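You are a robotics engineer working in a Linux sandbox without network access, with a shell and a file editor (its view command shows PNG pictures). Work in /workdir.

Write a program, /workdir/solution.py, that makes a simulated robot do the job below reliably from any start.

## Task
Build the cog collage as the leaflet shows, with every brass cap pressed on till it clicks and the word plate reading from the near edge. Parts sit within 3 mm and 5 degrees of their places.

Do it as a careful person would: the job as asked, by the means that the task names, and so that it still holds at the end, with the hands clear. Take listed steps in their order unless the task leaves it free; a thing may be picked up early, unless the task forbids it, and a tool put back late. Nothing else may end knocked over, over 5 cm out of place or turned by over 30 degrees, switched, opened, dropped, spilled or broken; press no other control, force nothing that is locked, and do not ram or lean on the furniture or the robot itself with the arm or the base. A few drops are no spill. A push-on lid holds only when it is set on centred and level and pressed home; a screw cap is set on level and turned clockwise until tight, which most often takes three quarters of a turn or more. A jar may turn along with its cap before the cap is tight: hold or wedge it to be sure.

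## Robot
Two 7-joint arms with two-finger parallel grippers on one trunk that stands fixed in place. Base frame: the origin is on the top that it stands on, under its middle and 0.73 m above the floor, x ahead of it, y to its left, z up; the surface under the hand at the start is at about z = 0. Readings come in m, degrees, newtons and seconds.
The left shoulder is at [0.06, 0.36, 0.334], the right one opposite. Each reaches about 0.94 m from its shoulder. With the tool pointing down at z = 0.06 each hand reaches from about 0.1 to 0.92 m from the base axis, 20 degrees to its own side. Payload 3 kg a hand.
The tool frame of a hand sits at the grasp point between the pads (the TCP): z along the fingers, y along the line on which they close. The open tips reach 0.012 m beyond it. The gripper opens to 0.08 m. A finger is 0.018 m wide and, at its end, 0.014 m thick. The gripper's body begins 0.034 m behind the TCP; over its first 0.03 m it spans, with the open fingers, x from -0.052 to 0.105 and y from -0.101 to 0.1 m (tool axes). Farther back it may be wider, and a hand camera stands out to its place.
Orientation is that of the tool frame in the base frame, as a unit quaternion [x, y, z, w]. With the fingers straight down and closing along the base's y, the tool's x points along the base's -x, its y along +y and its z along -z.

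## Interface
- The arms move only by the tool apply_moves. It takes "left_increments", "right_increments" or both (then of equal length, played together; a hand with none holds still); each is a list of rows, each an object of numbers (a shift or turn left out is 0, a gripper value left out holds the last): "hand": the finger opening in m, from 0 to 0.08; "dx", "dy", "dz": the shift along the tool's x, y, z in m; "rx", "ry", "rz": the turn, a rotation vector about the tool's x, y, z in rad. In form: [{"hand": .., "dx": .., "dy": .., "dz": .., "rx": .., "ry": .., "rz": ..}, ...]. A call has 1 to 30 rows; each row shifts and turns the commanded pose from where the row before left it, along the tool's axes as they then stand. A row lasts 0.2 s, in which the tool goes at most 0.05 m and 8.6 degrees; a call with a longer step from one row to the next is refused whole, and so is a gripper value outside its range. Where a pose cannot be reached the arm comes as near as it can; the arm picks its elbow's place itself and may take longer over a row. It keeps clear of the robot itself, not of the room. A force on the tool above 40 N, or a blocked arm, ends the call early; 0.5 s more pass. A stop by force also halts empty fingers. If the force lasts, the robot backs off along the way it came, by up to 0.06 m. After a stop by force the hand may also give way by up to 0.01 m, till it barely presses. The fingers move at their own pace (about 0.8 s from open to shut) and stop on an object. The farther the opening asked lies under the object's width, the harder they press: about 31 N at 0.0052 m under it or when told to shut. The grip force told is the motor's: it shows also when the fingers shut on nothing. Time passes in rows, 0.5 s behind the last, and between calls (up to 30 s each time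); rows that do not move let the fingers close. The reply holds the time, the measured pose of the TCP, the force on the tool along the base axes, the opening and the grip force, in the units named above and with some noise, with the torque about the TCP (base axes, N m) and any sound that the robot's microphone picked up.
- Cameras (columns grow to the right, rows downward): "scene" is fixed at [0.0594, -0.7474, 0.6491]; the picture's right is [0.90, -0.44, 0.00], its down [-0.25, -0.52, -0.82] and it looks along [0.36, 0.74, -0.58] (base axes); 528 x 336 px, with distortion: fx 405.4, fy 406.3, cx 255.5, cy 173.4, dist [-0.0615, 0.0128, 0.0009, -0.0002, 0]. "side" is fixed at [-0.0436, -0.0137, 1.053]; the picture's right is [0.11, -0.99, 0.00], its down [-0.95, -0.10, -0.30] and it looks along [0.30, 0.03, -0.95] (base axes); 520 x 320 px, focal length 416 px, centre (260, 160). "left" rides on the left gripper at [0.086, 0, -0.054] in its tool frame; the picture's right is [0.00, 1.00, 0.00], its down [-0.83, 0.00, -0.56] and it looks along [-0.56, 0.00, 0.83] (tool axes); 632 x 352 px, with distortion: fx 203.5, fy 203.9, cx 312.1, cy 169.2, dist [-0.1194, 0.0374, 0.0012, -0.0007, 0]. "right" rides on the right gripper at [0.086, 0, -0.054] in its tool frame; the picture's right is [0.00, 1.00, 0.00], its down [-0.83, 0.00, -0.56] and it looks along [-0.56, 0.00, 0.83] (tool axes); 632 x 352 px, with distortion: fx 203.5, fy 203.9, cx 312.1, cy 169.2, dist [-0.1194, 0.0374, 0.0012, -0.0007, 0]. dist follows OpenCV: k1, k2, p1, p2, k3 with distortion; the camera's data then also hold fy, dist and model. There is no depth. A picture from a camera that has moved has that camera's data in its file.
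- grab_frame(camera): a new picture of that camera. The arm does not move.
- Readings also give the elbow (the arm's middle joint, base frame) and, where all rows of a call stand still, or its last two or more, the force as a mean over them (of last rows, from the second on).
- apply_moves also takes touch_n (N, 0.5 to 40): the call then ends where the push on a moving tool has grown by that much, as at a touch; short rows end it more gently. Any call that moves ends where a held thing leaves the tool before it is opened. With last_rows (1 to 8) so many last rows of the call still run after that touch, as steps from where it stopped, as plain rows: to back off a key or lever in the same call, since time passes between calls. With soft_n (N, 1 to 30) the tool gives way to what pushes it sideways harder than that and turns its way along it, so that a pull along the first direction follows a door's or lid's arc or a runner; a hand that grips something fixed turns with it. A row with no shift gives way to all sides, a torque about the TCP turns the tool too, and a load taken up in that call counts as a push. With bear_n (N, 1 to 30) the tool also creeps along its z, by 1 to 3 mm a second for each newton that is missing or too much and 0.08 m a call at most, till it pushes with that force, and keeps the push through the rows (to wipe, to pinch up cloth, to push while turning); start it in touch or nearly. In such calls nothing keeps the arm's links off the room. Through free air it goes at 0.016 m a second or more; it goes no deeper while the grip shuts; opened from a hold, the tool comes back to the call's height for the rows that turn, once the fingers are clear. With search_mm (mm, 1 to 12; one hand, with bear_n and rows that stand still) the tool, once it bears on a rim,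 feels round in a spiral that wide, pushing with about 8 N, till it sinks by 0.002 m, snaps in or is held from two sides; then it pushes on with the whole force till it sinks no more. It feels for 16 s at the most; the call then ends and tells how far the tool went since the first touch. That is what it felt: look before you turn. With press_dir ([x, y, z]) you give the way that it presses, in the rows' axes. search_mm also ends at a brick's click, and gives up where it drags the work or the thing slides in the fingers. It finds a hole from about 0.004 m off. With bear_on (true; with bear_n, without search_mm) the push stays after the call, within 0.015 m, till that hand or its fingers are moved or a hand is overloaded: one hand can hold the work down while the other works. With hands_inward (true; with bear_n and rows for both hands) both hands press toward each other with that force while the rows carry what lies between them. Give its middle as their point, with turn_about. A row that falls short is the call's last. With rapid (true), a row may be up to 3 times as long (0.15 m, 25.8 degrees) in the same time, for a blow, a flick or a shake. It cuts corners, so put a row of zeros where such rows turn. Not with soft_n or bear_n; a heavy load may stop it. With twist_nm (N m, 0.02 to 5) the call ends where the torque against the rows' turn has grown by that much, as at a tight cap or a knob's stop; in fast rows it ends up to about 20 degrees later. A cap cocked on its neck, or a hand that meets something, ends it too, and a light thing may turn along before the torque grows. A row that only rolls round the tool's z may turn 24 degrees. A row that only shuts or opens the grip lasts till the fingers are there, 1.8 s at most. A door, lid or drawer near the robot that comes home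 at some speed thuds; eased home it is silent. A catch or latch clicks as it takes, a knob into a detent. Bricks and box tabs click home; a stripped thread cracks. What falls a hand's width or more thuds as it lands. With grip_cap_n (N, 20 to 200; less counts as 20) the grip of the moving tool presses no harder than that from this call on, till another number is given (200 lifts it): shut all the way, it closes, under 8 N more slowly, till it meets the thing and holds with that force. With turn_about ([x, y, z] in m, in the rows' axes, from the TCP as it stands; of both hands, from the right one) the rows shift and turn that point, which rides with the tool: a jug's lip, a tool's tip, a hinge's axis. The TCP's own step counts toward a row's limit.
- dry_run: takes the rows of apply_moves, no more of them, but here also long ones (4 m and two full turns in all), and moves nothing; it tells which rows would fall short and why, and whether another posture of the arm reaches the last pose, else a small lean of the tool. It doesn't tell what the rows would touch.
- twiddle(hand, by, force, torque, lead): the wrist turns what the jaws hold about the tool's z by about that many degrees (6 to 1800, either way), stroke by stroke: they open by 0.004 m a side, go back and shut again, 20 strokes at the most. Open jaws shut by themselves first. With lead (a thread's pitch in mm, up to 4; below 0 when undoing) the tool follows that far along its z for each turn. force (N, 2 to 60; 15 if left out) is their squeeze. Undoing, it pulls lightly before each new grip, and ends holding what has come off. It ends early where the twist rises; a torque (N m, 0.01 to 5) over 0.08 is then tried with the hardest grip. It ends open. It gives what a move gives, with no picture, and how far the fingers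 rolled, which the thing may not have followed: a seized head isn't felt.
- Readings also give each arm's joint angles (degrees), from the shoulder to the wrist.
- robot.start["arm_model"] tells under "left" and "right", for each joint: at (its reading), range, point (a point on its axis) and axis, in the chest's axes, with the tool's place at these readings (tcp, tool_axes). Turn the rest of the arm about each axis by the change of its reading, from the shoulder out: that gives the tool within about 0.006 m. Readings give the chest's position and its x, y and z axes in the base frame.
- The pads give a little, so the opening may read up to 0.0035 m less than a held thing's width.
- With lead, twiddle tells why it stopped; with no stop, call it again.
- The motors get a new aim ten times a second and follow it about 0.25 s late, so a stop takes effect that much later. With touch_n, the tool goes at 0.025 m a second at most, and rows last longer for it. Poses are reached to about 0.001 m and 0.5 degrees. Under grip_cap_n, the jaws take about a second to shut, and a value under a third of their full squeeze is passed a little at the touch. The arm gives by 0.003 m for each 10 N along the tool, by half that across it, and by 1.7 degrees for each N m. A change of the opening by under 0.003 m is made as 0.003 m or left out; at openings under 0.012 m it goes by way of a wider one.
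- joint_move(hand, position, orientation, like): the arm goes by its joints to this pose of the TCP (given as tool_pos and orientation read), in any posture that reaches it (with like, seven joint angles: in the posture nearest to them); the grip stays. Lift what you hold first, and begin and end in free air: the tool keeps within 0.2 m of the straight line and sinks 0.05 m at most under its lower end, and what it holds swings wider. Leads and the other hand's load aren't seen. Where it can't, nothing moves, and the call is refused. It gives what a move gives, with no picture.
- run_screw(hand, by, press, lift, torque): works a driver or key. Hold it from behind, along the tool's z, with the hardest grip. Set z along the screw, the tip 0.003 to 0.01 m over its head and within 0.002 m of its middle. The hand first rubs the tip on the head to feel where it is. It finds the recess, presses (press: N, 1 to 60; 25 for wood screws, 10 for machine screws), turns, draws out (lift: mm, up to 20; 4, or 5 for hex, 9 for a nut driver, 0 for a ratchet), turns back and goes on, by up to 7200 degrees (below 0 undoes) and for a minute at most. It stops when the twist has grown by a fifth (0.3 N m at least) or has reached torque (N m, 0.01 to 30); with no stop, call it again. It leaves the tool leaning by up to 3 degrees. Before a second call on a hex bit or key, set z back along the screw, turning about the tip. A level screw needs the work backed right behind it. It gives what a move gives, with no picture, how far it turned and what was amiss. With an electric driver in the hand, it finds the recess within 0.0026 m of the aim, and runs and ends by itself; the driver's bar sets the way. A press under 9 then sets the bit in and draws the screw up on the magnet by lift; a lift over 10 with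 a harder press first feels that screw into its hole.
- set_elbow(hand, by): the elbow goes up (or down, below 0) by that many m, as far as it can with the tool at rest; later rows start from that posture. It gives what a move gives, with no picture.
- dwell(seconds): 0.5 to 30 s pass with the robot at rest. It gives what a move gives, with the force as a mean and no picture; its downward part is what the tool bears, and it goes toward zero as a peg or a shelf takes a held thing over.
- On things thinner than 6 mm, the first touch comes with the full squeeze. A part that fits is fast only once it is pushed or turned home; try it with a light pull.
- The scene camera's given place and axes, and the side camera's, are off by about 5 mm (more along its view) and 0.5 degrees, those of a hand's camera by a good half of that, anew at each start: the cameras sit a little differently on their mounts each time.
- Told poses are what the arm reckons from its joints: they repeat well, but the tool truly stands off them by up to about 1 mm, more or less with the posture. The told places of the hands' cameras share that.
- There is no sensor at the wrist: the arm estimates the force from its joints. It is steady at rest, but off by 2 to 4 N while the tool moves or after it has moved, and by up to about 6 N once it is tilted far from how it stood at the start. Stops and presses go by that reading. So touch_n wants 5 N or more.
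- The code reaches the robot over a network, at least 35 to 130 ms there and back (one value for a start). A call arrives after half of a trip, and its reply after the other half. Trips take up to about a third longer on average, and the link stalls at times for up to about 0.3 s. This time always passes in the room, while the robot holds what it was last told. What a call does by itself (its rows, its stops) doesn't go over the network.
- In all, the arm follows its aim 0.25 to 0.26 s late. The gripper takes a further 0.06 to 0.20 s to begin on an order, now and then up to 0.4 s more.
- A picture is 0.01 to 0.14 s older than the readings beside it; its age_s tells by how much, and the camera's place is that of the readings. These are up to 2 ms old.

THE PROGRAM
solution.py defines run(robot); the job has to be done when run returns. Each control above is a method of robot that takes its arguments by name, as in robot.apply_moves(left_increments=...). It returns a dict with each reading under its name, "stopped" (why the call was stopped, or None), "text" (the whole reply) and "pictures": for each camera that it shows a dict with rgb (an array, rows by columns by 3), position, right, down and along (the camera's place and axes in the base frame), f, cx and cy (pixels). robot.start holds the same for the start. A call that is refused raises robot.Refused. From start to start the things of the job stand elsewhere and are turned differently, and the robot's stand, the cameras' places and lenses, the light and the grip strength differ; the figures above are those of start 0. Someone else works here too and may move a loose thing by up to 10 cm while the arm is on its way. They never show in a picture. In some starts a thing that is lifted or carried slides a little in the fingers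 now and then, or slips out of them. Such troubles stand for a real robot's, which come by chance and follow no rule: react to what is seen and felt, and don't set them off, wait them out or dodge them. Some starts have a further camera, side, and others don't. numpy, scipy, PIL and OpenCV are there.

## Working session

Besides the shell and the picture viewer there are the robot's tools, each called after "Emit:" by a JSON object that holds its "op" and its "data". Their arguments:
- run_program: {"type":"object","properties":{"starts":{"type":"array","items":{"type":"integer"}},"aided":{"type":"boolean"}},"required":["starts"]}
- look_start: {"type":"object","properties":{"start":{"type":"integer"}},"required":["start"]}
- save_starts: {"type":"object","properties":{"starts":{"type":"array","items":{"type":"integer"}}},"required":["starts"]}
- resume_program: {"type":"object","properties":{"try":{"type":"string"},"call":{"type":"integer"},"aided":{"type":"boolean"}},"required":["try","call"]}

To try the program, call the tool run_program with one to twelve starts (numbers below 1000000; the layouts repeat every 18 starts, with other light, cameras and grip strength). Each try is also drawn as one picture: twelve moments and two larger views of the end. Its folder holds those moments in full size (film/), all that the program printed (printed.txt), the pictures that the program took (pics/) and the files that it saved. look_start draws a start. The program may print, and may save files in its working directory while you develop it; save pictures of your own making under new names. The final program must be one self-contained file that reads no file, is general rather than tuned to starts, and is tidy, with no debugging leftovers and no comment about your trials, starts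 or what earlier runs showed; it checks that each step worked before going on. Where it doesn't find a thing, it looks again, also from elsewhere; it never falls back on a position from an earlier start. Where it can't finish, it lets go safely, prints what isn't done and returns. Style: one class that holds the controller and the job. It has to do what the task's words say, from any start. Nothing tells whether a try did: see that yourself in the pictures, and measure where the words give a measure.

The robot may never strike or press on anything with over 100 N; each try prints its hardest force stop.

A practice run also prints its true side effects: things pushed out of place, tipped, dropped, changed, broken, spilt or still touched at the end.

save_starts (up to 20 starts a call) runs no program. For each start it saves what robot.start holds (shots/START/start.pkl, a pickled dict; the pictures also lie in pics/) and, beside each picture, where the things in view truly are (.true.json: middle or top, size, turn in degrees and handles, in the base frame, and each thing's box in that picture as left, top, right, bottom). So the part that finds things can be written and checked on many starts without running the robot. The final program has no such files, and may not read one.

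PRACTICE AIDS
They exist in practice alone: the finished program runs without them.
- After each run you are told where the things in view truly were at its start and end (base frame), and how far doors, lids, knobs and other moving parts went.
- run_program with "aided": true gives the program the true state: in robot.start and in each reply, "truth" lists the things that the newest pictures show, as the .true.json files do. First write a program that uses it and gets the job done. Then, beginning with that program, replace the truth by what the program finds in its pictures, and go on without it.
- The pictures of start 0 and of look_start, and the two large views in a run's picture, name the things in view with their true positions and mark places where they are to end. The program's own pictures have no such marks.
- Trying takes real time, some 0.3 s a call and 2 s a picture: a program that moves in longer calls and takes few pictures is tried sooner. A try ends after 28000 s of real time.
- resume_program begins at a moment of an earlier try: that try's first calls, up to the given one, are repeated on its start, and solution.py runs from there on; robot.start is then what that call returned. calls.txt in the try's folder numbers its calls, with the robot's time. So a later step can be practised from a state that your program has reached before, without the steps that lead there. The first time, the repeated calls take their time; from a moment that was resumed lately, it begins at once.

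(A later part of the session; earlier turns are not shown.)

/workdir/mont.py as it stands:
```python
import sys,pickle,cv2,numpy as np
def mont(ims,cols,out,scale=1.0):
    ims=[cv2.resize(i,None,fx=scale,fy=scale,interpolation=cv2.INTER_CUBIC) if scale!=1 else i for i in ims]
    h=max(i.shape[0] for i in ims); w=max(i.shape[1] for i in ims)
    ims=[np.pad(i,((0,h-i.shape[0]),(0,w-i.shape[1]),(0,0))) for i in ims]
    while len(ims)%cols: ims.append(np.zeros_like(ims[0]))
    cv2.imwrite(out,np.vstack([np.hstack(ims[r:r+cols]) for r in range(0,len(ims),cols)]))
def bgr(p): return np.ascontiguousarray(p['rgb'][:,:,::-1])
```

```bash
cd /workdir; cat exp5.py | head -50; (cat runs/006_start7/log.txt || cat runs/006_start7/printed.txt) 2>/dev/null | cut -c1-260 | grep -n -A4 -B2 -i -E 'search|bear|snap' | head -70
```

```text
PARK={'left':([0.40,0.62,0.32],35),'right':([0.40,-0.62,0.32],-35)}
def run(robot):
    b=B(robot); h='right'
    for k in PARK:
        p=b.pose(k)[0]; b.go(k,[p[0],p[1],0.36],down())
    b.go('left',PARK['left'][0],down(35))
    b.go(h,[0.42,-0.25,0.2],down())
    R=down(20)
    def pick(p,z,tag):
        b.go(h,[*p,0.1],R,hand=0.04); b.fine(h,[*p,z+0.02],R,1); b.go(h,[*p,z],R,touch_n=8); b.grip(h,0.0); b.shot(h,tag+' gripped')
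        b.go(h,[*p,0.1],R); b.shot(h,tag+' lifted')
    def place(p,z,ztop,tag,off=(0,0)):
        p=np.array(p)+off
        b.go(h,[*p,0.1],R); b.fine(h,[*p,ztop+0.005],R,3); b.shot(h,tag+' above')
        b.go(h,[*p,z-0.003],R,touch_n=6,step=0.005)
    def release(tag):
        b.grip(h,0.03); p=b.pose(h)[0]; b.go(h,[p[0],p[1],0.1],R); b.shot(h,tag+' done')
    pick((0.41,-0.225),0.011+0.0175,'brown')
    place((0.332,0.063),0.023+0.0175,0.023+0.022+0.0175,'brown'); release('brown')
    pick((0.489,-0.077),0.011+0.0135,'short')
    for off in (0.003,0.002,0.0012):
        place((0.354,0.0046),0.023+0.0135,0.023+0.032+0.0135,'short',(off,0))
    b.last=robot.apply_moves(right_increments=[{'dz':0.0}],bear_n=8,search_mm=4); b.report(h,'search',*b.pose(h))
    release('short')
    pick((0.416,-0.288),0.011+0.0155,'cap')
    place((0.332,0.063),0.023+0.014+0.0155,0.023+0.022+0.0155,'cap')
    b.last=robot.apply_moves(right_increments=[{'dz':0.0}]*5,bear_n=12); b.report(h,'bear12',*b.pose(h))
    b.last=robot.apply_moves(right_increments=[{'dz':0.0}]*5,bear_n=20); b.report(h,'bear20',*b.pose(h))
    b.last=robot.apply_moves(right_increments=[{'dz':0.0}]*5,bear_n=28); b.report(h,'bear28',*b.pose(h))
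    b.shot(h,'cap pressed')
    release('cap')
    pick((0.493,-0.324),0.011+0.02,'tall')
    place((0.308,0.0088),0.023+0.02,0.023+0.042+0.02,'tall',(0,0.003))
    b.last=robot.apply_moves(right_increments=[{'dz':0.0}],bear_n=8,search_mm=4); b.report(h,'search',*b.pose(h))
    release('tall')
    b.save()
38-r go [355.2   4.6  73.5] err [-0.2 -0.3 -0.4] rot 0.1  F [-0.2, -1.3, 0.4] o 0.0151 t 41.7 
39-r go [355.2   4.6  33.5] err [-0.5  0.  25.2] rot 0.5 stopped in row 5 (right hand): the force on the tool changed by as much as was asked; the commanded pose now lies on the row's line, as far along as the tool got F [0.0, -0.1, -0.7] o 0.0147 t 43.5 ["stoppe
40:r search [354.4   4.8  35.7] err [0. 0. 0.] rot 0.0 stopped in row 1 (right hand): it sank and bears again, or is held from two sides; the commanded pose is now the measured one F [0.6, 0.3, 0.5] o 0.0147 t 49.2 ['the right tool went since the first touch: [-0
41-r grip [356.6   0.9  35.5] err [0. 0. 0.] rot 0.0  F [2.9, -8.4, 2.4] o 0.0279 t 50.2 
42-   ff 0.1
43-r go [356.6   0.9 100. ] err [-3.1  3.1 -0.2] rot 0.6  F [0.0, 0.2, 0.5] o 0.0297 t 51.2 
44-r go [ 416. -288.  100.] err [0.5 0.2 0.9] rot 0.1  F [-1.0, 2.2, 0.5] o 0.0398 t 53.4 
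--
53-r go [332.   63.   65.5] err [-0.5 -0.4 -0.4] rot 0.2  F [-0.1, -0.7, -0.9] o 0.0143 t 63.3 
54-r go [332.   63.   49.5] err [-0.6  0.1  9.2] rot 0.4 stopped in row 4 (right hand): the force on the tool changed by as much as was asked; the commanded pose now lies on the row's line, as far along as the tool got F [-0.3, 1.3, -0.8] o 0.0143 t 64.8 ["stoppe
55:r bear12 [331.3  63.   53.2] err [0. 0. 0.] rot 0.0  F [-2.8, -2.1, 12.1] o 0.0143 t 66.4 ['heard: snap']
56:r bear20 [331.8  63.2  52. ] err [0. 0. 0.] rot 0.0  F [-5.1, -4.9, 19.9] o 0.0139 t 68.0 
57:r bear28 [331.9  63.3  51.9] err [0. 0. 0.] rot 0.0  F [-6.9, -7.6, 27.9] o 0.0139 t 69.6 
58-r grip [331.6  62.9  51.8] err [0. 0. 0.] rot 0.0  F [-1.2, 0.3, -0.6] o 0.03 t 71.6 
59-   ff 0.1
60-r go [331.6  62.9 100. ] err [-0.3  0.1 -9.9] rot 0.4  F [-0.6, 0.7, -0.9] o 0.03 t 72.6 
61-r go [ 493. -324.  100.] err [-0.8 -1.3 -1.8] rot 0.5  F [-1.7, 1.1, 0.2] o 0.04 t 75.4 
--
70-r go [308.   11.8  90. ] err [ 0.4 -0.  -0. ] rot 0.6  F [-1.4, 1.2, 0.6] o 0.0149 t 85.2 
71-r go [308.   11.8  40. ] err [ 1.1 -0.  44. ] rot 0.5 stopped in row 3 (right hand): the force on the tool changed by as much as was asked; the commanded pose now lies on the row's line, as far along as the tool got F [-0.5, -0.8, 3.0] o 0.0149 t 86.6 ["stoppe
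72:r search [306.9   9.1  42.9] err [0. 0. 0.] rot 0.0 stopped in row 1 (right hand): it sank and bears again, or is held from two sides; the commanded pose is now the measured one F [-0.6, 0.3, 2.0] o 0.0149 t 93.2 ['the right tool went since the first touch: [-
73-r grip [306.9   9.   42.8] err [0. 0. 0.] rot 0.0  F [-0.7, 0.8, 0.9] o 0.0298 t 94.2 
74-   ff 0.0
75-r go [306.9   9.  100. ] err [-0.1 -0.1 -0.6] rot 0.2  F [-0.4, 0.1, 0.4] o 0.0298 t 95.2 
```

```bash
cd /workdir; ls; ls src runs; cat src/a_head.py src/b_geom.py
```

```text
base.py
base2.py
cal.pkl
cal0.py
cal1.py
cal2.py
cal_7_left.pkl
cal_7_right.pkl
cal_8_left.pkl
cal_8_right.pkl
col.pkl
data.py
exp1.py
exp2.py
exp3.py
exp4.py
exp5.py
exp6.py
exp7.py
kin.py
mont.py
o1.txt
o2.txt
off.py
pics
prof
runs
shots
solution.py
src
start0
t1.py
t2.py
t3.py
t4.py
t5.py
truth.py
v
runs:
002_start0
003_start0
004_start0
005_start7
005_start8
006_start7
007_start0
007_start1
007_start2
007_start3
007_start4
007_start5
007_start6
007_start7
007_start8
008_start10
008_start11
008_start12
008_start13
008_start14
008_start15
008_start16
008_start17
008_start9
009_start3

src:
a_head.py
b_geom.py
c_kit.py
d_init.py
e_see.py
"""Builds the cog collage: finds each part with the hand cameras and fits it on its post."""
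import warnings
from itertools import product
from types import SimpleNamespace as Record

import cv2
import numpy as np
from scipy.optimize import least_squares
from scipy.spatial.transform import Rotation

MM = 0.001
UP = np.array([0.0, 0.0, 1.0])
SIDE = {"left": 1, "right": -1}


def unit(vector):
    return vector / np.linalg.norm(vector, axis=-1, keepdims=True)


def ramp(value, low, high):
    return np.clip((value - low) / (high - low), 0.0, 1.0)


def wrap(degrees, period=360.0):
    return (degrees + period / 2) % period - period / 2


def turn(axes, *degrees):
    """Rotation matrices from Euler angles, which may be arrays."""
    angles = np.stack(np.broadcast_arrays(*degrees), -1)
    flat = Rotation.from_euler(axes, angles.reshape(-1, len(degrees)), degrees=True).as_matrix()
    return flat.reshape(angles.shape[:-1] + (3, 3))


def pose(position, axes):
    """4 x 4 poses from positions and rotation matrices, broadcast against each other."""
    position, axes = np.asarray(position, float), np.asarray(axes, float)
    out = np.zeros(np.broadcast_shapes(position.shape[:-1], axes.shape[:-2]) + (4, 4))
    out[..., :3, :3], out[..., :3, 3], out[..., 3, 3] = axes, position, 1.0
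    return out


def shifted(poses, offset):
    return pose(poses[..., :3, 3] + offset, poses[..., :3, :3])


def carry(poses, points):
    """The points, given in the frame of each pose, in the frame that holds the poses."""
    return points @ np.swapaxes(poses[..., :3, :3], -1, -2) + poses[..., None, :3, 3]


def grid(xs, ys, z=0.0):
    return np.stack(np.broadcast_arrays(xs[:, None], ys[None, :], z), -1)


def blur(image, sigma):
    """Gaussian blur that skips missing pixels."""
    known = np.isfinite(image).astype(np.float32)
    total = cv2.GaussianBlur(np.nan_to_num(image).astype(np.float32), (0, 0), sigma)
    return total / np.maximum(cv2.GaussianBlur(known, (0, 0), sigma), 1e-3)


def read(image, columns, rows):
    """Interpolated values of an image; NaN outside it."""
    return cv2.remap(image, columns.astype(np.float32), rows.astype(np.float32),
                     cv2.INTER_LINEAR, borderValue=(np.nan,) * 4)


def project(view, points):
    local = np.float32(points - view.camera[:3, 3]).reshape(-1, 3) @ np.float32(view.camera[:3, :3])
    x, y, depth = local.T.reshape((3,) + points.shape[:-1])
    depth = np.maximum(depth, 0.3 * np.hypot(x, y))
    x, y = x / depth, y / depth
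    fx, fy, cx, cy, k1, k2, p1, p2, k3 = view.lens
    r2 = x * x + y * y
    radial = 1 + r2 * (k1 + r2 * (k2 + r2 * k3))
    return (fx * (x * radial + 2 * p1 * x * y + p2 * (r2 + 2 * x * x)) + cx,
            fy * (y * radial + 2 * p2 * x * y + p1 * (r2 + 2 * y * y)) + cy)


def sample(view, points):
    """Log colours of a view where the points appear in it; NaN where they are hidden."""
    return read(view.colour, *project(view, points))


def on_level(eye, points, level):
    """Where the lines of sight through the points meet a level plane."""
    sight = points - eye
    return eye + sight * (level - eye[2]) / np.minimum(sight[..., 2:], -1e-6)


def climb(score, start, spread, rounds, samples=120):
    """Maximises score(candidates, progress) by sampling round the best candidates so far."""
    random = np.random.default_rng(0)
    mean, shape = np.array(start, float), np.diag(np.square(spread))
    for step in range(rounds):
        trial = random.multivariate_normal(mean, shape, samples)
        best = trial[np.argsort(-score(trial, step / (rounds - 1)))[:samples // 8]]
        shape = 0.3 * shape + 0.7 * (best - mean).T @ (best - mean) / len(best)
        mean = best.mean(0)
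    return mean


def tilting(start, end):
    """The smallest rotation that takes one direction to another."""
    axis = np.cross(start, end)
    angle = np.arctan2(np.linalg.norm(axis), start @ end)
    return Rotation.from_rotvec(unit(axis + 1e-12) * angle).as_matrix()


def steepness(views, points):
    """Weights that favour near views which look straight down on the points."""
    sights = [np.float32(points - view.camera[:3, 3]) for view in views]
    return np.array([(sight[..., 2] / np.einsum("...i,...i", sight, sight)) ** 4 for sight in sights])


def blend(images, weights):
    return np.nansum(images * weights, 0) / (np.isfinite(images) * weights).sum(0)


def lighting(difference):
    """The smooth part of the difference between two pictures of the same surface."""
    level = np.nan_to_num(np.nanmedian(difference[::4, ::4], (0, 1)))
    rest = difference - level
    return level + blur(np.where(np.abs(rest[..., 2:]) < 0.25, rest, np.nan), 16)
```

```bash
cd /workdir; cat src/c_kit.py src/d_init.py
```

```text
def circle(radius, height, count):
    angle = np.linspace(0, 2 * np.pi, count, endpoint=False)
    return np.stack([radius * np.cos(angle), radius * np.sin(angle), height + 0 * angle], -1) * MM


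def lathe(profile, step):
    """Points on the surface that (radius, height) corners in mm sweep about z."""
    rings = np.vstack([np.linspace(a, b, int(np.hypot(*np.subtract(b, a)) / step) + 2)
                       for a, b in zip(profile, profile[1:])])
    return np.vstack([circle(radius, z, int(6.3 * radius / step) + 1) for radius, z in rings])


def box(xs, ys, zs, step):
    """Points on the faces of a box whose limits are given in mm."""
    ticks = [np.linspace(low, high, int((high - low) / step) + 2) for low, high in (xs, ys, zs)]
    points = np.stack(np.meshgrid(*ticks), -1).reshape(-1, 3)
    return points[((points == points.min(0)) | (points == points.max(0))).any(1)] * MM


# Each kind of part is described about its middle, with z along its hole.  tint is its hue as
# log(red / green) + j log(blue / green), None for black; width is what the fingers hold; they
# may reach down to floor and have to come within leeway of it.
def cog(name, radius, teeth, spokes, tint):
    faces = (-3,) if tint else (-3, -7)
    return Record(
        name=name + " cog", family=name + " cog", shape="cog", tint=tint, teeth=teeth,
        spokes=spokes, radius=radius * MM, half=7 * MM, fringe=1.7 * MM, width=19.5 * MM,
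        floor=-3 * MM, leeway=4.5 * MM, holes=(),
        outline=np.vstack([circle(radius, z, 48) for z in faces]),
        solid=lathe([(0, 7), (10, 7), (10, -3), (radius + 2, -3), (radius + 2, -7)], 0.7))


def peg(name, family, profile, tint, holes, leeway):
    radius, half = np.max(profile, 0)
    return Record(
        name=name, family=family, shape="peg", tint=tint, radius=radius * MM, half=half * MM,
        fringe=0.0, width=2 * radius * MM, floor=-half * MM, leeway=leeway * MM, holes=holes,
        outline=np.vstack([circle(r, z, 24 if r else 1) for r, z in profile]),
        solid=lathe(profile, 0.7))


BLUE = cog("blue", 21, 12, 0, -0.27 + 0.28j)
BLACK = cog("black", 33, 20, 5, None)
BROWN = cog("brown", 41, 24, 6, 0.47 - 0.33j)
GOLD = cog("gold", 23, 14, 0, 0.28 - 0.74j)
TEAL = cog("teal", 28, 16, 4, -0.38 - 0.09j)
RED = cog("red", 28, 16, 6, 0.82 - 0.10j)
SHORT = peg("short spacer", "spacer", [(0, 5), (8, 5), (8, -5), (0, -5)], 0.19 - 0.3j, (1, -1), 4.5)
TALL = peg("tall spacer", "spacer", [(0, 10), (8, 10), (8, -10), (0, -10)], 0.19 - 0.3j, (1, -1), 10)
CAP = peg("cap", "cap", [(0, 7), (4.5, 6.3), (7.5, 4.3), (7.5, -7), (0, -7)], 0.25 - 0.69j, (-1,), 6)
PLATE = Record(
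    name="word plate", family="word plate", shape="plate", tint=None, radius=46 * MM,
    half=4.5 * MM, fringe=0.0, width=22 * MM, floor=-4.5 * MM, leeway=5 * MM, holes=(),
    outline=box((-45, 45), (-11, 11), (-4.5, 4.5), 99), solid=box((-45, 45), (-11, 11), (-4.5, 4.5), 0.7))
WORD = np.array([[dot == "#" for dot in row] for row in (
    "...######..###...##..#######..###...#####....###...##...#####.",
    "..###...#..###...##..###.###..###..###..###..###...##..##...#.",
    ".###.......###...##..###.###..###.###....###.###...##..###....",
    ".###.......###...##..######...###.###....###.###...##...####..",
    ".###.......###...##..######...###.###....###.###...##.....###.",
    ".###.......###...##..###.###..###.###....###.###...##......##.",
    "..###...#..####..##..###..###.###..###..###..####..##..#...##.",
    "...######...######...###..###.###....#####....######...#####..")], float)

# The board as the leaflet draws it, in mm from the middle of its top: x away from the near edge,
# y to the left.  Posts and pins are (x, y, height).
BOARD_SIZE = np.array([170, 250, 12]) * MM
POSTS = {name: np.array(place) * MM for name, place in {
    "brown": (22, 72, 22), "teal": (44, 14, 32), "red": (-2, 18, 42), "black": (30, -38, 22),
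    "gold": (48, -84, 32), "blue": (-16, -84, 22),
    "left pin": (-58, 59, 9), "right pin": (-58, -15, 9)}.items()}
LEAFLET_WIDTH, LEAFLET_HEIGHT, LEAFLET_SLOPE = 0.42, 0.27, np.tan(np.radians(60))

# The leaflet's steps; each seat is (kind, its posts, height of its underside in mm).
STEPS = (
    [(BLUE, ["blue"], 0), (BLACK, ["black"], 0), (BROWN, ["brown"], 0)],
    [(SHORT, ["teal"], 0), (SHORT, ["gold"], 0), (TALL, ["red"], 0)],
    [(GOLD, ["gold"], 10), (TEAL, ["teal"], 10)],
    [(RED, ["red"], 20)],
    [(CAP, [post], POSTS[post][2] / MM - 7) for post in POSTS if "pin" not in post],
    [(PLATE, ["left pin", "right pin"], 0)])

# The robot.  Tool orientations are DOWN turned by yaw, then pitched and rolled.
DOWN = np.diag([-1.0, 1.0, -1.0])
SHOULDER = {hand: np.array([0.06, 0.36 * side, 0.334]) for hand, side in SIDE.items()}
CAMERA = pose([0.086, 0, -0.054], turn("y", -34.23) @ turn("z", 90))
HAND_BODY = np.vstack([
    box((-22, 22), (-101, 101), (-60, -34), 5), box((-32, 32), (-103, 101), (-160, -60), 12),
    box((-52, -25), (-20, 20), (-85, -41), 6), box((70, 112), (-25, 25), (-88, -48), 6),
    box((-45, 45), (-45, 45), (-260, -105), 15)])
FINGER = box((-9, 9), (0, 14), (-34, 12), 2.5)
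FINGER[:, :2] *= 1 + ramp(FINGER[:, 2:], 12 * MM, -22 * MM) * [0.22, 0.86]


def orient(yaw, pitch=0.0, roll=0.0):
    return DOWN @ turn("ZYX", -np.asarray(yaw, float), pitch, roll)


def hand_points(opening):
    finger = FINGER + [0, opening / 2, 0]
    return np.vstack([finger, finger * [1, -1, 1], HAND_BODY])


def alignment(kind, axes, axis):
    """The cosine between axes of a part; a spacer is the same either way up."""
    return np.abs(axes @ axis) if len(kind.holes) == 2 else axes @ axis


def likeness(kind, look):
    """How much each pixel looks like this kind of part, from 0 to 1."""
    if kind.tint:
        tint = look.tint / kind.tint
        like = ramp(tint.real - 2 * np.maximum(np.abs(tint.imag) - 0.12, 0), 0.25, 0.75)
        if kind.family == "spacer":
            like *= ramp(tint.real, 1.9, 1.5)
    else:
        like = ramp(-look.light, 0.15, 0.6) * ramp(np.abs(look.tint), 0.4, 0.25)
        if kind is PLATE:
            like = np.maximum(like, ramp(-look.tint.imag, 0.08, 0.2) * ramp(np.abs(look.tint), 0.6, 0.45))
    return like * look.new


def stencil(kind, yaw, step):
    """A filter that answers 1 to a part's footprint standing alone."""
    ticks = np.arange(-int(kind.radius / step) - 5, int(kind.radius / step) + 6) * step
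    local = grid(ticks, ticks) @ turn("z", yaw)
    if kind is PLATE:
        depth = (PLATE.outline.max(0) - np.abs(local))[..., :2].min(-1)
    else:
        depth = kind.radius - np.linalg.norm(local, axis=-1)
    inside, outside = (depth > MM) & (depth < 9 * MM), (depth < -4 * MM) & (depth > -9 * MM)
    return np.float32(inside / inside.sum() - outside / outside.sum())


class CogCollage:
    """Drives both arms, keeps track of the parts and builds the collage."""

    def __init__(self, robot):
        self.robot = robot
        self.state = robot.start
        self.aim = {hand: self.tool(hand) for hand in SIDE}
        self.mount = {hand: np.eye(4) for hand in SIDE}
        self.grey = {}
        self.board = {}
        self.bare = {}
        self.mat = None
        self.hand = None
        self.loose = []
        self.steps = [[Record(kind=kind, posts=posts, level=level * MM, done=False)
                       for kind, posts, level in step] for step in STEPS]

    def tool(self, hand):
        axes = Rotation.from_quat(self.state[hand + "_orientation"]).as_matrix()
        return pose(self.state[hand + "_tool_pos"], axes)

    def opening(self):
        return self.state[self.hand + "_opening"]

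    def seats(self, done):
        return [seat for step in self.steps for seat in step if seat.done == done]

    def seat_pose(self, seat):
        """Where a part belongs; its x, the way to read the word, points to the right."""
        x, y, _ = np.mean([POSTS[post] for post in seat.posts], 0)
        return self.board[self.hand] @ pose([x, y, seat.level + seat.kind.half], turn("z", -90))
```

```bash
cd /workdir; cat src/e_see.py; cat off.py data.py
```

```text
    # ---------------------------------------------------------------- the board and the mat

    def photo(self):
        """A picture by the working hand, with the gripper blanked out."""
        hand = self.hand
        picture = self.robot.grab_frame(camera=hand)["pictures"][hand]
        axes = np.stack([picture[axis] for axis in ("right", "down", "along")], 1)
        axes = Rotation.from_matrix(axes).as_matrix() @ CAMERA[:3, :3].T
        tool = pose(self.state[hand + "_tool_pos"], axes)
        view = Record(
            hand=hand, told=tool @ CAMERA, camera=tool @ CAMERA @ self.mount[hand],
            colour=np.log(picture["rgb"].astype(np.float32) + 8), bare=None,
            lens=np.float32([picture["f"], picture.get("fy", picture["f"]), picture["cx"], picture["cy"],
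                             *picture.get("dist", np.zeros(5))]))
        hidden = np.zeros(view.colour.shape[:2], np.uint8)
        hidden[-50:] = 1
        for side in (1, -1):
            finger = (FINGER[FINGER[:, 2] > -30 * MM] + [0, self.opening() / 2, 0]) * [1, side, 1]
            pixels = np.int32(np.stack(project(view, carry(tool, finger)), 1))
            cv2.fillConvexPoly(hidden, cv2.convexHull(pixels), 1)
        margin = 5 if hand in self.board else 21
        view.colour[cv2.dilate(hidden, np.ones((margin, margin))) > 0] = np.nan
        if self.mat is not None:
            self.balance(view)
        return view

    def balance(self, view):
        """Makes a view's colours relative to the mat's grey."""
        spots = grid(*[np.arange(low + 0.01, high - 0.01, 0.008) for low, high in self.mat.T])
        beside = (np.abs(spots[..., :2]) > BOARD_SIZE[:2] / 2 + 0.03).any(-1)
        colours = sample(view, carry(self.frame, spots - UP * BOARD_SIZE[2]))[beside]
        if np.isfinite(colours[:, 0]).sum() > 40 or view.hand not in self.grey:
            self.grey[view.hand] = np.nan_to_num(np.nanmedian(colours, 0), nan=np.nanmedian(view.colour))
        view.colour -= self.grey[view.hand]

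    def find_board(self, views):
        """The pose of the large warm-coloured oblong, or None."""
        points = grid(np.arange(0.1, 0.65, 2 * MM), np.arange(-0.5, 0.5, 2 * MM), 0.02)
        warmth = [sample(view, points) @ [1, 0, -1] for view in views]
        warmth = blend([image - np.nanpercentile(image, 25) for image in warmth], steepness(views, points))
        warm = cv2.morphologyEx(np.uint8(blur(warmth, 1.5) > 0.2), cv2.MORPH_OPEN, np.ones((9, 9)))
        count, labels = cv2.connectedComponents(warm)
        for label in range(1, count):
            (x, y), size, angle = cv2.minAreaRect(points[labels == label][:, :2].astype(np.float32))
            if np.allclose(sorted(size), BOARD_SIZE[:2] + 0.015, atol=0.035):
                return pose([x, y, 0.02], turn("z", wrap(angle + 90 * (size[0] > size[1]), 180)))
        return None

    def calibrate(self, views, board):
        """Finds how the camera sits on the hand, and the board's height, from the board's print."""
        step = 0.5 * MM
        xs, ys = [np.arange(4 * MM - size / 2, size / 2 - 4 * MM, step) for size in BOARD_SIZE[:2]]
        spots = grid(np.arange(20, len(ys) - 20, 18), np.arange(20, len(xs) - 20, 18))
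        spots = spots[..., :2].reshape(-1, 2).astype(np.float32)
        guess = np.r_[np.zeros(6), board[2, 3]]

        def mount(values):
            return pose(values[:3], Rotation.from_rotvec(values[3:6]).as_matrix())

        def scatter(values, sights, good):
            cameras = [view.told @ mount(values) for view in views]
            hits = np.array([on_level(camera[:3, 3], carry(camera, sight), values[6])
                             for camera, sight in zip(cameras, sights)])[..., :2]
            middle = (hits * good[..., None]).sum(0) / np.maximum(good.sum(0), 1)[:, None]
            height = np.mean([camera[2, 3] - values[6] for camera in cameras])
            return (hits - middle)[good].ravel() / height / 0.002

        for repeat in range(3):
            sheets = [sample(view, carry(board, grid(xs, ys)))[..., 1:].mean(-1) for view in views]
            sheets = [np.where(np.isfinite(sheet), blur(sheet, 1.5) - blur(sheet, 10), 0) for sheet in sheets]
            sheets = [np.uint8(np.clip(128 + 300 * sheet, 0, 255)) for sheet in sheets]
            pattern = np.uint8(np.median(sheets, 0)) if repeat else sheets[0]
            sights, good = [], []
            for view, sheet in zip(views, sheets):
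                found = cv2.calcOpticalFlowPyrLK(pattern, sheet, spots, None, winSize=(25, 25), maxLevel=2)[0]
                good.append([np.corrcoef(cv2.getRectSubPix(pattern, (25, 25), a.tolist()).ravel(),
                                         cv2.getRectSubPix(sheet, (25, 25), b.tolist()).ravel())[0, 1] > 0.9
                             for a, b in zip(spots, np.clip(found, 0, spots.max(0) + 15))])
                points = np.c_[xs[0] + found[:, 1] * step, ys[0] + found[:, 0] * step, 0 * found[:, 0]]
                sights.append(carry(np.linalg.inv(view.camera) @ board, points))
            good = np.array(good) & (np.sum(good, 0) >= 3)
            if good.sum() < 100:
                return None
            guess = least_squares(scatter, guess, loss="soft_l1", x_scale=MM, args=(sights, good)).x
            board = pose([*board[:2, 3], guess[6]], board[:3, :3])
            self.mount[self.hand] = mount(guess)
            for view in views:
                view.camera = view.told @ mount(guess)
        return board

    def find_posts(self, views, board):
        """The board's exact pose, from what stands out of its print; None if the posts are not seen."""
        step = 0.5 * MM
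        xs, ys = [np.arange(-size / 2 - 0.015, size / 2 + 0.015, step) for size in BOARD_SIZE[:2]]
        points = carry(board, grid(xs, ys))
        sheets = np.array([sample(view, points) for view in views])
        for _ in range(2):
            bare = np.nanmedian(sheets, 0)
            sheets = np.array([sheet - lighting(sheet - bare) for sheet in sheets])
        bare = np.nanmedian(sheets, 0)
        self.bare[self.hand] = Record(colour=bare, points=points, step=step,
                                      corner=board @ pose([xs[0], ys[0], 0], np.eye(3)))
        brass = [blur(ramp((sheet - bare) @ [0.5, 0.5, -1], 0.05, 0.4), 3.5) for sheet in sheets]
        shafts = np.array([(x, y, z) for x, y, height in POSTS.values()
                           for z in np.arange(3 * MM, height - 2 * MM, MM)])

        def moved(values):
            return board @ pose(values * [1, 1, 0], turn("z", values[..., 2]))

        def score(values, _=None):
            posts = carry(moved(values), shafts)
            return np.mean([np.nan_to_num(self.on_print(image, view, posts)).mean(-1)
                            for view, image in zip(views, brass)], 0)

        best = climb(score, [0, 0, 0], [4 * MM, 4 * MM, 1.0], 18, 400)
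        return moved(best) if score(best[None])[0] > 0.25 else None

    def on_print(self, image, view, points):
        """Reads an image of the board's top where it lies behind the points."""
        bare = self.bare[view.hand]
        behind = carry(np.linalg.inv(bare.corner), on_level(view.camera[:3, 3], points, bare.corner[2, 3]))
        return read(image, behind[..., 1] / bare.step, behind[..., 0] / bare.step)

    def find_mat(self, views):
        """The mat's limits in the board's frame: where it gives way to the lighter table."""
        limits = np.zeros((2, 2))
        for axis, (row, sign) in product((0, 1), enumerate((-1, 1))):
            outward = np.arange(BOARD_SIZE[axis] / 2 + 0.01, 0.6 if axis else 0.3, MM)
            along = np.arange(*limits[:, 0], 0.005) if axis else np.arange(-0.35, 0.35, 0.005)
            points = grid(sign * outward, along, -BOARD_SIZE[2])[..., [axis, 1 - axis, 2]]
            light = np.array([sample(view, carry(self.frame, points)).mean(-1) for view in views])
            rise = np.nan_to_num(np.nanmean(np.clip(light[:, 6:] - light[:, :-6], -0.3, 0.3), (0, 2)))
            first = np.argmax(rise > 0.6 * rise.max())
            limits[row, axis] = sign * outward[3 + first + np.argmax(rise[first:first + 6])]
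        return limits

    def ground(self, points):
        """The height of the board, the mat or the table under the points."""
        local = carry(np.linalg.inv(self.frame), points)[..., :2]
        on_mat = ((local > self.mat[0]) & (local < self.mat[1])).all(-1)
        on_board = (np.abs(local) < BOARD_SIZE[:2] / 2).all(-1)
        return np.where(on_board, self.frame[2, 3], on_mat * (self.frame[2, 3] - BOARD_SIZE[2]))

    # ---------------------------------------------------------------- finding parts

    def appearance(self, view, points):
        """Lightness and tint of a view at the points, and whether they differ from the bare board."""
        bare = self.bare[view.hand]
        if view.bare is None:
            view.bare = bare.colour + lighting(sample(view, bare.points) - bare.colour)
        colour = sample(view, points)
        red, green, blue = cv2.split(colour)
        change = np.max(cv2.split(np.abs(colour - self.on_print(view.bare, view, points))), 0)
        return Record(light=(red + green + blue) / 3, tint=red - green + 1j * (blue - green),
                      new=np.nan_to_num(ramp(change, 0.08, 0.25), nan=1.0))

    def spot_parts(self, views):
        """Rough poses of the parts that are not on their seats, largest kinds first."""
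        step = 2 * MM
        xs, ys = [np.arange(low - 0.14, high + 0.14, step) for low, high in self.mat.T]
        points = carry(self.frame, grid(xs, ys))
        points[..., 2] = self.ground(points)
        local = grid(xs, ys)[..., :2]
        free = (local[..., 0] < self.mat[1, 0] + 0.005) | (np.abs(local[..., 1]) > LEAFLET_WIDTH / 2)
        edge = (np.abs(local) - BOARD_SIZE[:2] / 2).max(-1)
        rim = (edge > -2 * MM) & (edge < 14 * MM)
        taken = [(POSTS[post][:2], 6 * MM) for post in POSTS]
        looks = [self.appearance(view, points + UP * 6 * MM) for view in views]
        weights = steepness(views, points)
        parts = []
        for kind in (BROWN, RED, TEAL, BLUE, GOLD, BLACK, PLATE, CAP, SHORT):
            wanted = sum(seat.kind.family == kind.family for seat in self.seats(False))
            if not wanted:
                continue
            like = blend([likeness(kind, look) for look in looks], weights)
            like = np.float32(np.nan_to_num(like) * free * ~(rim & (kind.family in ("spacer", "word plate"))))
            for middle, radius in taken:
                like[np.linalg.norm(local - middle, axis=-1) < radius] = 0
            yaws = np.arange(0, 180, 10) if kind is PLATE else [0]
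            match = np.array([cv2.filter2D(like, -1, stencil(kind, yaw, step)) for yaw in yaws])
            for _ in range(wanted):
                which, row, column = np.unravel_index(match.argmax(), match.shape)
                if match.max() < 0.2:
                    break
                place = pose(points[row, column] + UP * kind.half, self.frame[:3, :3] @ turn("z", yaws[which]))
                parts.append(Record(kind=kind, pose=place, score=match.max()))
                match[:, np.linalg.norm(local - local[row, column], axis=-1) < 1.7 * kind.radius] = 0
                for offset in np.linspace(-0.036, 0.036, 7) if kind is PLATE else [0]:
                    middle = local[row, column] + offset * turn("z", yaws[which])[:2, 0]
                    taken.append((middle, (14 * MM if kind is PLATE else kind.radius) + 5 * MM))
        return parts

    def scorer(self, kind, views, middle):
        """A function that rates poses near middle by how well their outlines fit the views."""
        step = 0.4 * MM
        ticks = np.arange(-kind.radius - 0.02, kind.radius + 0.02, step)
        normals = circle(1000, 0, 24)[:, :2]
        shares = np.array([1, 3, 5, 7])[:, None] / 8
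        crops = []
        for view in views:
            sight = middle - view.camera[:3, 3]
            across = unit(np.cross(view.camera[:3, 1], sight))
            frame = pose(view.camera[:3, 3], np.stack([across, np.cross(unit(sight), across), unit(sight)], 1))
            points = carry(frame, grid(ticks, ticks, np.linalg.norm(sight)))
            look = self.appearance(view, points)
            like = likeness(kind, look)
            crops.append((np.linalg.inv(frame), np.linalg.norm(sight), look.light,
                          [blur(like, sigma) + 0 * like for sigma in (4.0, 2.0, 1.0)]))

        def look_up(image, flat):
            pixels = ((flat - ticks[0]) / step).reshape(len(flat), -1, 2)
            return read(image, pixels[..., 1], pixels[..., 0]).reshape(flat.shape[:-1])

        def score(poses, progress=1.0):
            stage = min(int(progress * 3.5), 2)
            band = (3 * MM, 1.6 * MM, 0.9 * MM)[stage] + kind.fringe
            total = []
            for inverse, distance, light, likes in crops:
                local = inverse @ poses

                def flatten(points):
                    points = carry(local, points)
                    return points[..., :2] * distance / points[..., 2:]

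                flat = flatten(kind.outline)
                corners = np.take_along_axis(flat, (flat @ normals.T).argmax(1)[..., None], 1)
                sides = np.roll(corners, -1, 1) - corners
                outward = unit(sides[..., ::-1] * [1, -1] + 1e-9)[:, :, None]
                rim = corners[:, :, None] + sides[:, :, None] * shares
                contrast = look_up(likes[stage], rim - band * outward) - look_up(likes[stage], rim + band * outward)
                weight = np.linalg.norm(sides, axis=-1)[..., None] * np.isfinite(contrast)
                length = np.linalg.norm(sides, axis=-1).sum(1) * len(shares)
                value = np.nansum(contrast * weight, (1, 2)) / np.maximum(weight.sum((1, 2)), 0.5 * length)
                for end in (1, -1) if kind.holes else ():
                    face = look_up(light, flatten(np.vstack([circle(1, 0, 4), circle(5.5, 0, 8)]) + UP * end * kind.half))
                    hole = np.nan_to_num(ramp(np.median(face[:, 4:], 1) - face[:, :4].mean(1), 0.15, 0.9))
                    value += (0.2 if end in kind.holes else -0.2) * hole * ramp(-end * local[:, 2, 2], 0.2, 0.5)
                total.append(value)
            return np.array(total)
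        return score

    def fit(self, kind, views, start):
        """The pose near start that fits the views best, preferring those in which a part rests."""
        score = self.scorer(kind, views, start[:3, 3])

        def refine(origin, shift, tilt, spin, coarse):
            def moved(values):
                turned = Rotation.from_rotvec(values[:, 3:], degrees=True).as_matrix()
                return pose(origin[:3, 3] + values[:, :3], turned @ origin[:3, :3])
            best = climb(lambda values, progress: score(moved(values), progress if coarse else 1.0).mean(0),
                         np.zeros(6), [shift, shift, shift, tilt, tilt, spin], 18 if coarse else 9)
            return moved(best[None])[0]

        def rated(place):
            return Record(kind=kind, pose=place, each=score(place[None])[:, 0], score=score(place[None]).mean(), lead=1.0)

        if kind.shape == "peg":
            middle = refine(pose(start[:3, 3], np.eye(3)), 4 * MM, 0, 0, True)[:3, 3]
            trial = pose(middle, turn("ZY", *np.meshgrid(np.arange(0, 360, 20), np.arange(0, 181, 15))).reshape(-1, 3, 3))
            fits = []
            for _ in range(3):
                place = trial[score(trial).mean(0).argmax()]
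                fits.append(rated(refine(place, 0.8 * MM, 10, 10, False)))
                trial = trial[alignment(kind, trial[:, :3, 2], place[:3, 2]) < 0.7]
            best = max(fits, key=lambda found: found.score)
            lead = best.score - max([0] + [found.score for found in fits
                                           if alignment(kind, found.pose[:3, 2], best.pose[:3, 2]) < 0.7])
        else:
            best, lead = rated(refine(start, 4 * MM, 5, 5 * (kind is PLATE), True)), 1.0
        axis = best.pose[:3, 2]
        rest = unit(axis * [1, 1, 0]) if abs(axis[2]) < 0.7 else UP * np.sign(axis[2])
        if axis @ rest > np.cos(np.radians(20 if kind.shape == "peg" else 4)):
            place = pose(best.pose[:3, 3], tilting(axis, rest) @ best.pose[:3, :3])
            resting = rated(refine(place, 0.5 * MM, 0, 3 if kind is PLATE or not rest[2] else 0, False))
            if resting.score > best.score - 0.03:
                best = resting
                gap = carry(best.pose, kind.solid)[:, 2].min() - self.ground(best.pose[None, :3, 3])[0]
                best.pose = shifted(best.pose, -UP * gap * (abs(gap) < 1.5 * MM))
        best.lead = lead
        return best

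    def identify(self, part, views):
        """Fits a part to the views, telling spacers apart and finding which way it is turned."""
        kinds = (SHORT, TALL) if part.kind.family == "spacer" else (part.kind,)
        found = max((self.fit(kind, views, part.pose) for kind in kinds), key=lambda fit: fit.score)
        if found.kind is PLATE:
            points = carry(found.pose, grid(np.linspace(-30.5, 30.5, 62) * MM, np.linspace(4, -4, 8) * MM, PLATE.half))
            ink = np.nanmean([sample(view, points)[..., 0].T for view in views], 0)
            ink = np.nan_to_num((ink - np.nanmean(ink)) / np.nanstd(ink))
            forward = np.mean(ink * (WORD - WORD[::-1, ::-1]))
            found.lead = abs(forward)
            found.pose = found.pose @ pose([0, 0, 0], turn("z", 0 if forward > 0 else 180))
        elif found.kind.shape == "cog":
            found.pose = found.pose @ pose([0, 0, 0], turn("z", self.spin(found, views)))
        return found

    def spin(self, part, views):
        """How far a cog is turned in its pose: spokes lie on x, teeth a third of a pitch further."""
        kind = part.kind
        angles, trial = np.arange(360), np.arange(0, 360, 0.25)
        total = 0
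        for count, radius, lag in ((kind.teeth, kind.radius, 120), (kind.spokes, kind.radius / 2 + 2 * MM, 0)):
            points = carry(part.pose, circle(radius / MM, kind.floor / MM, 360))[None]
            like = np.nanmean([likeness(kind, self.appearance(view, points))[0] for view in views], 0)
            wave = np.nansum((like - np.nanmean(like)) * np.exp(1j * np.radians(count * angles)))
            total += bool(count) * np.cos(np.angle(wave) - np.radians(count * trial + lag))
        return trial[np.argmax(total)]
import glob,pickle,time,sys,os
exec(''.join(open(f).read() for f in sorted(glob.glob('/workdir/src/[a-y]_*.py'))))
import data
from mont import mont
np.set_printoptions(suppress=True,linewidth=220,precision=2); warnings.simplefilter('ignore')
class Fake:
    def __init__(s,read): s.start=read
    def grab_frame(s,camera): return {'pictures':{camera:s.pic}}
def view(j,s):
    j.state=s['read']; j.hand=s['cam']; j.robot.pic=s['pic']; return j.photo()
def setup(i):
    S=data.load(i); j=CogCollage(Fake(S[0]['read']))
    V=[view(j,s) for s in S if s['tag']!='leaf']; tags=[s['tag'] for s in S if s['tag']!='leaf']
    b=j.find_board([v for v,t in zip(V,tags) if t=='survey'])
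    for h in SIDE:
        j.hand=h
        W=[v for v,t in zip(V,tags) if v.hand==h and t=='board']+[v for v,t in zip(V,tags) if v.hand==h and t=='survey'][1:]
        j.board[h]=j.find_posts(W,j.calibrate(W,b))
    for v in V: v.camera=v.told@j.mount[v.hand]
    j.frame=j.board['right']; j.mat=j.find_mat(V)
    for v in V: j.balance(v)
    return j,V,tags
NAME={'short cog spacer':'short spacer','tall cog spacer':'tall spacer','brass post cap':'cap','black word plate':'word plate'}
def match(T,p):
    T=[t for t in T if 'centre' in t and p.kind.family.split()[0] in t['name']+' word' and (p.kind.family!='word plate' or 'plate' in t['name']) and (p.kind is not BLACK or 'cog' in t['name'])]
    return min(T,key=lambda t:np.linalg.norm(t['centre']-p.pose[:3,3])) if T else None
def descr(p,t):
    tilt=np.degrees(np.arccos(np.clip(p.pose[2,2],-1,1))); yaw=np.degrees(np.arctan2(p.pose[1,0],p.pose[0,0])); k=p.kind
    per=360 if k is PLATE else 360/np.gcd(k.teeth,k.spokes) if k.shape=='cog' else 1e-3
    return '%-12s %s d%s tilt %3.0f/%3d dyaw %5.1f s%.2f lead %.2f %s'%(k.name,'' if NAME.get(t['name'],t['name'])==k.name else 'WRONG',((p.pose[:3,3]-t['centre'])*1000).round(1),tilt,t['tilt'],wrap(yaw-t['yaw'],per),p.score,getattr(p,'lead',0),getattr(p,'each',''))
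from cal0 import *
import glob
def load(i):
    return pickle.load(open(glob.glob(f'/workdir/runs/00[78]_start{i}/shots.pkl')[0],'rb'))
def start(i): return pickle.load(open(f'/workdir/shots/{i}/start.pkl','rb'))
def alltruth(i):
    out=[]
    for s in [dict(truth=start(i).get('truth'))]+load(i):
        for t in s['truth'] or []:
            if 'centre' in t and not any(o['name']==t['name'] and np.allclose(o['centre'],t['centre'],atol=0.003) for o in out): out.append(t)
    return out
BC={i:(0.31,-0.01) for i in range(18)}; BC[1]=(0.31,0.09); BC[2]=BC[11]=(0.31,-0.11); BC[8]=BC[14]=(0.26,0.04)
```

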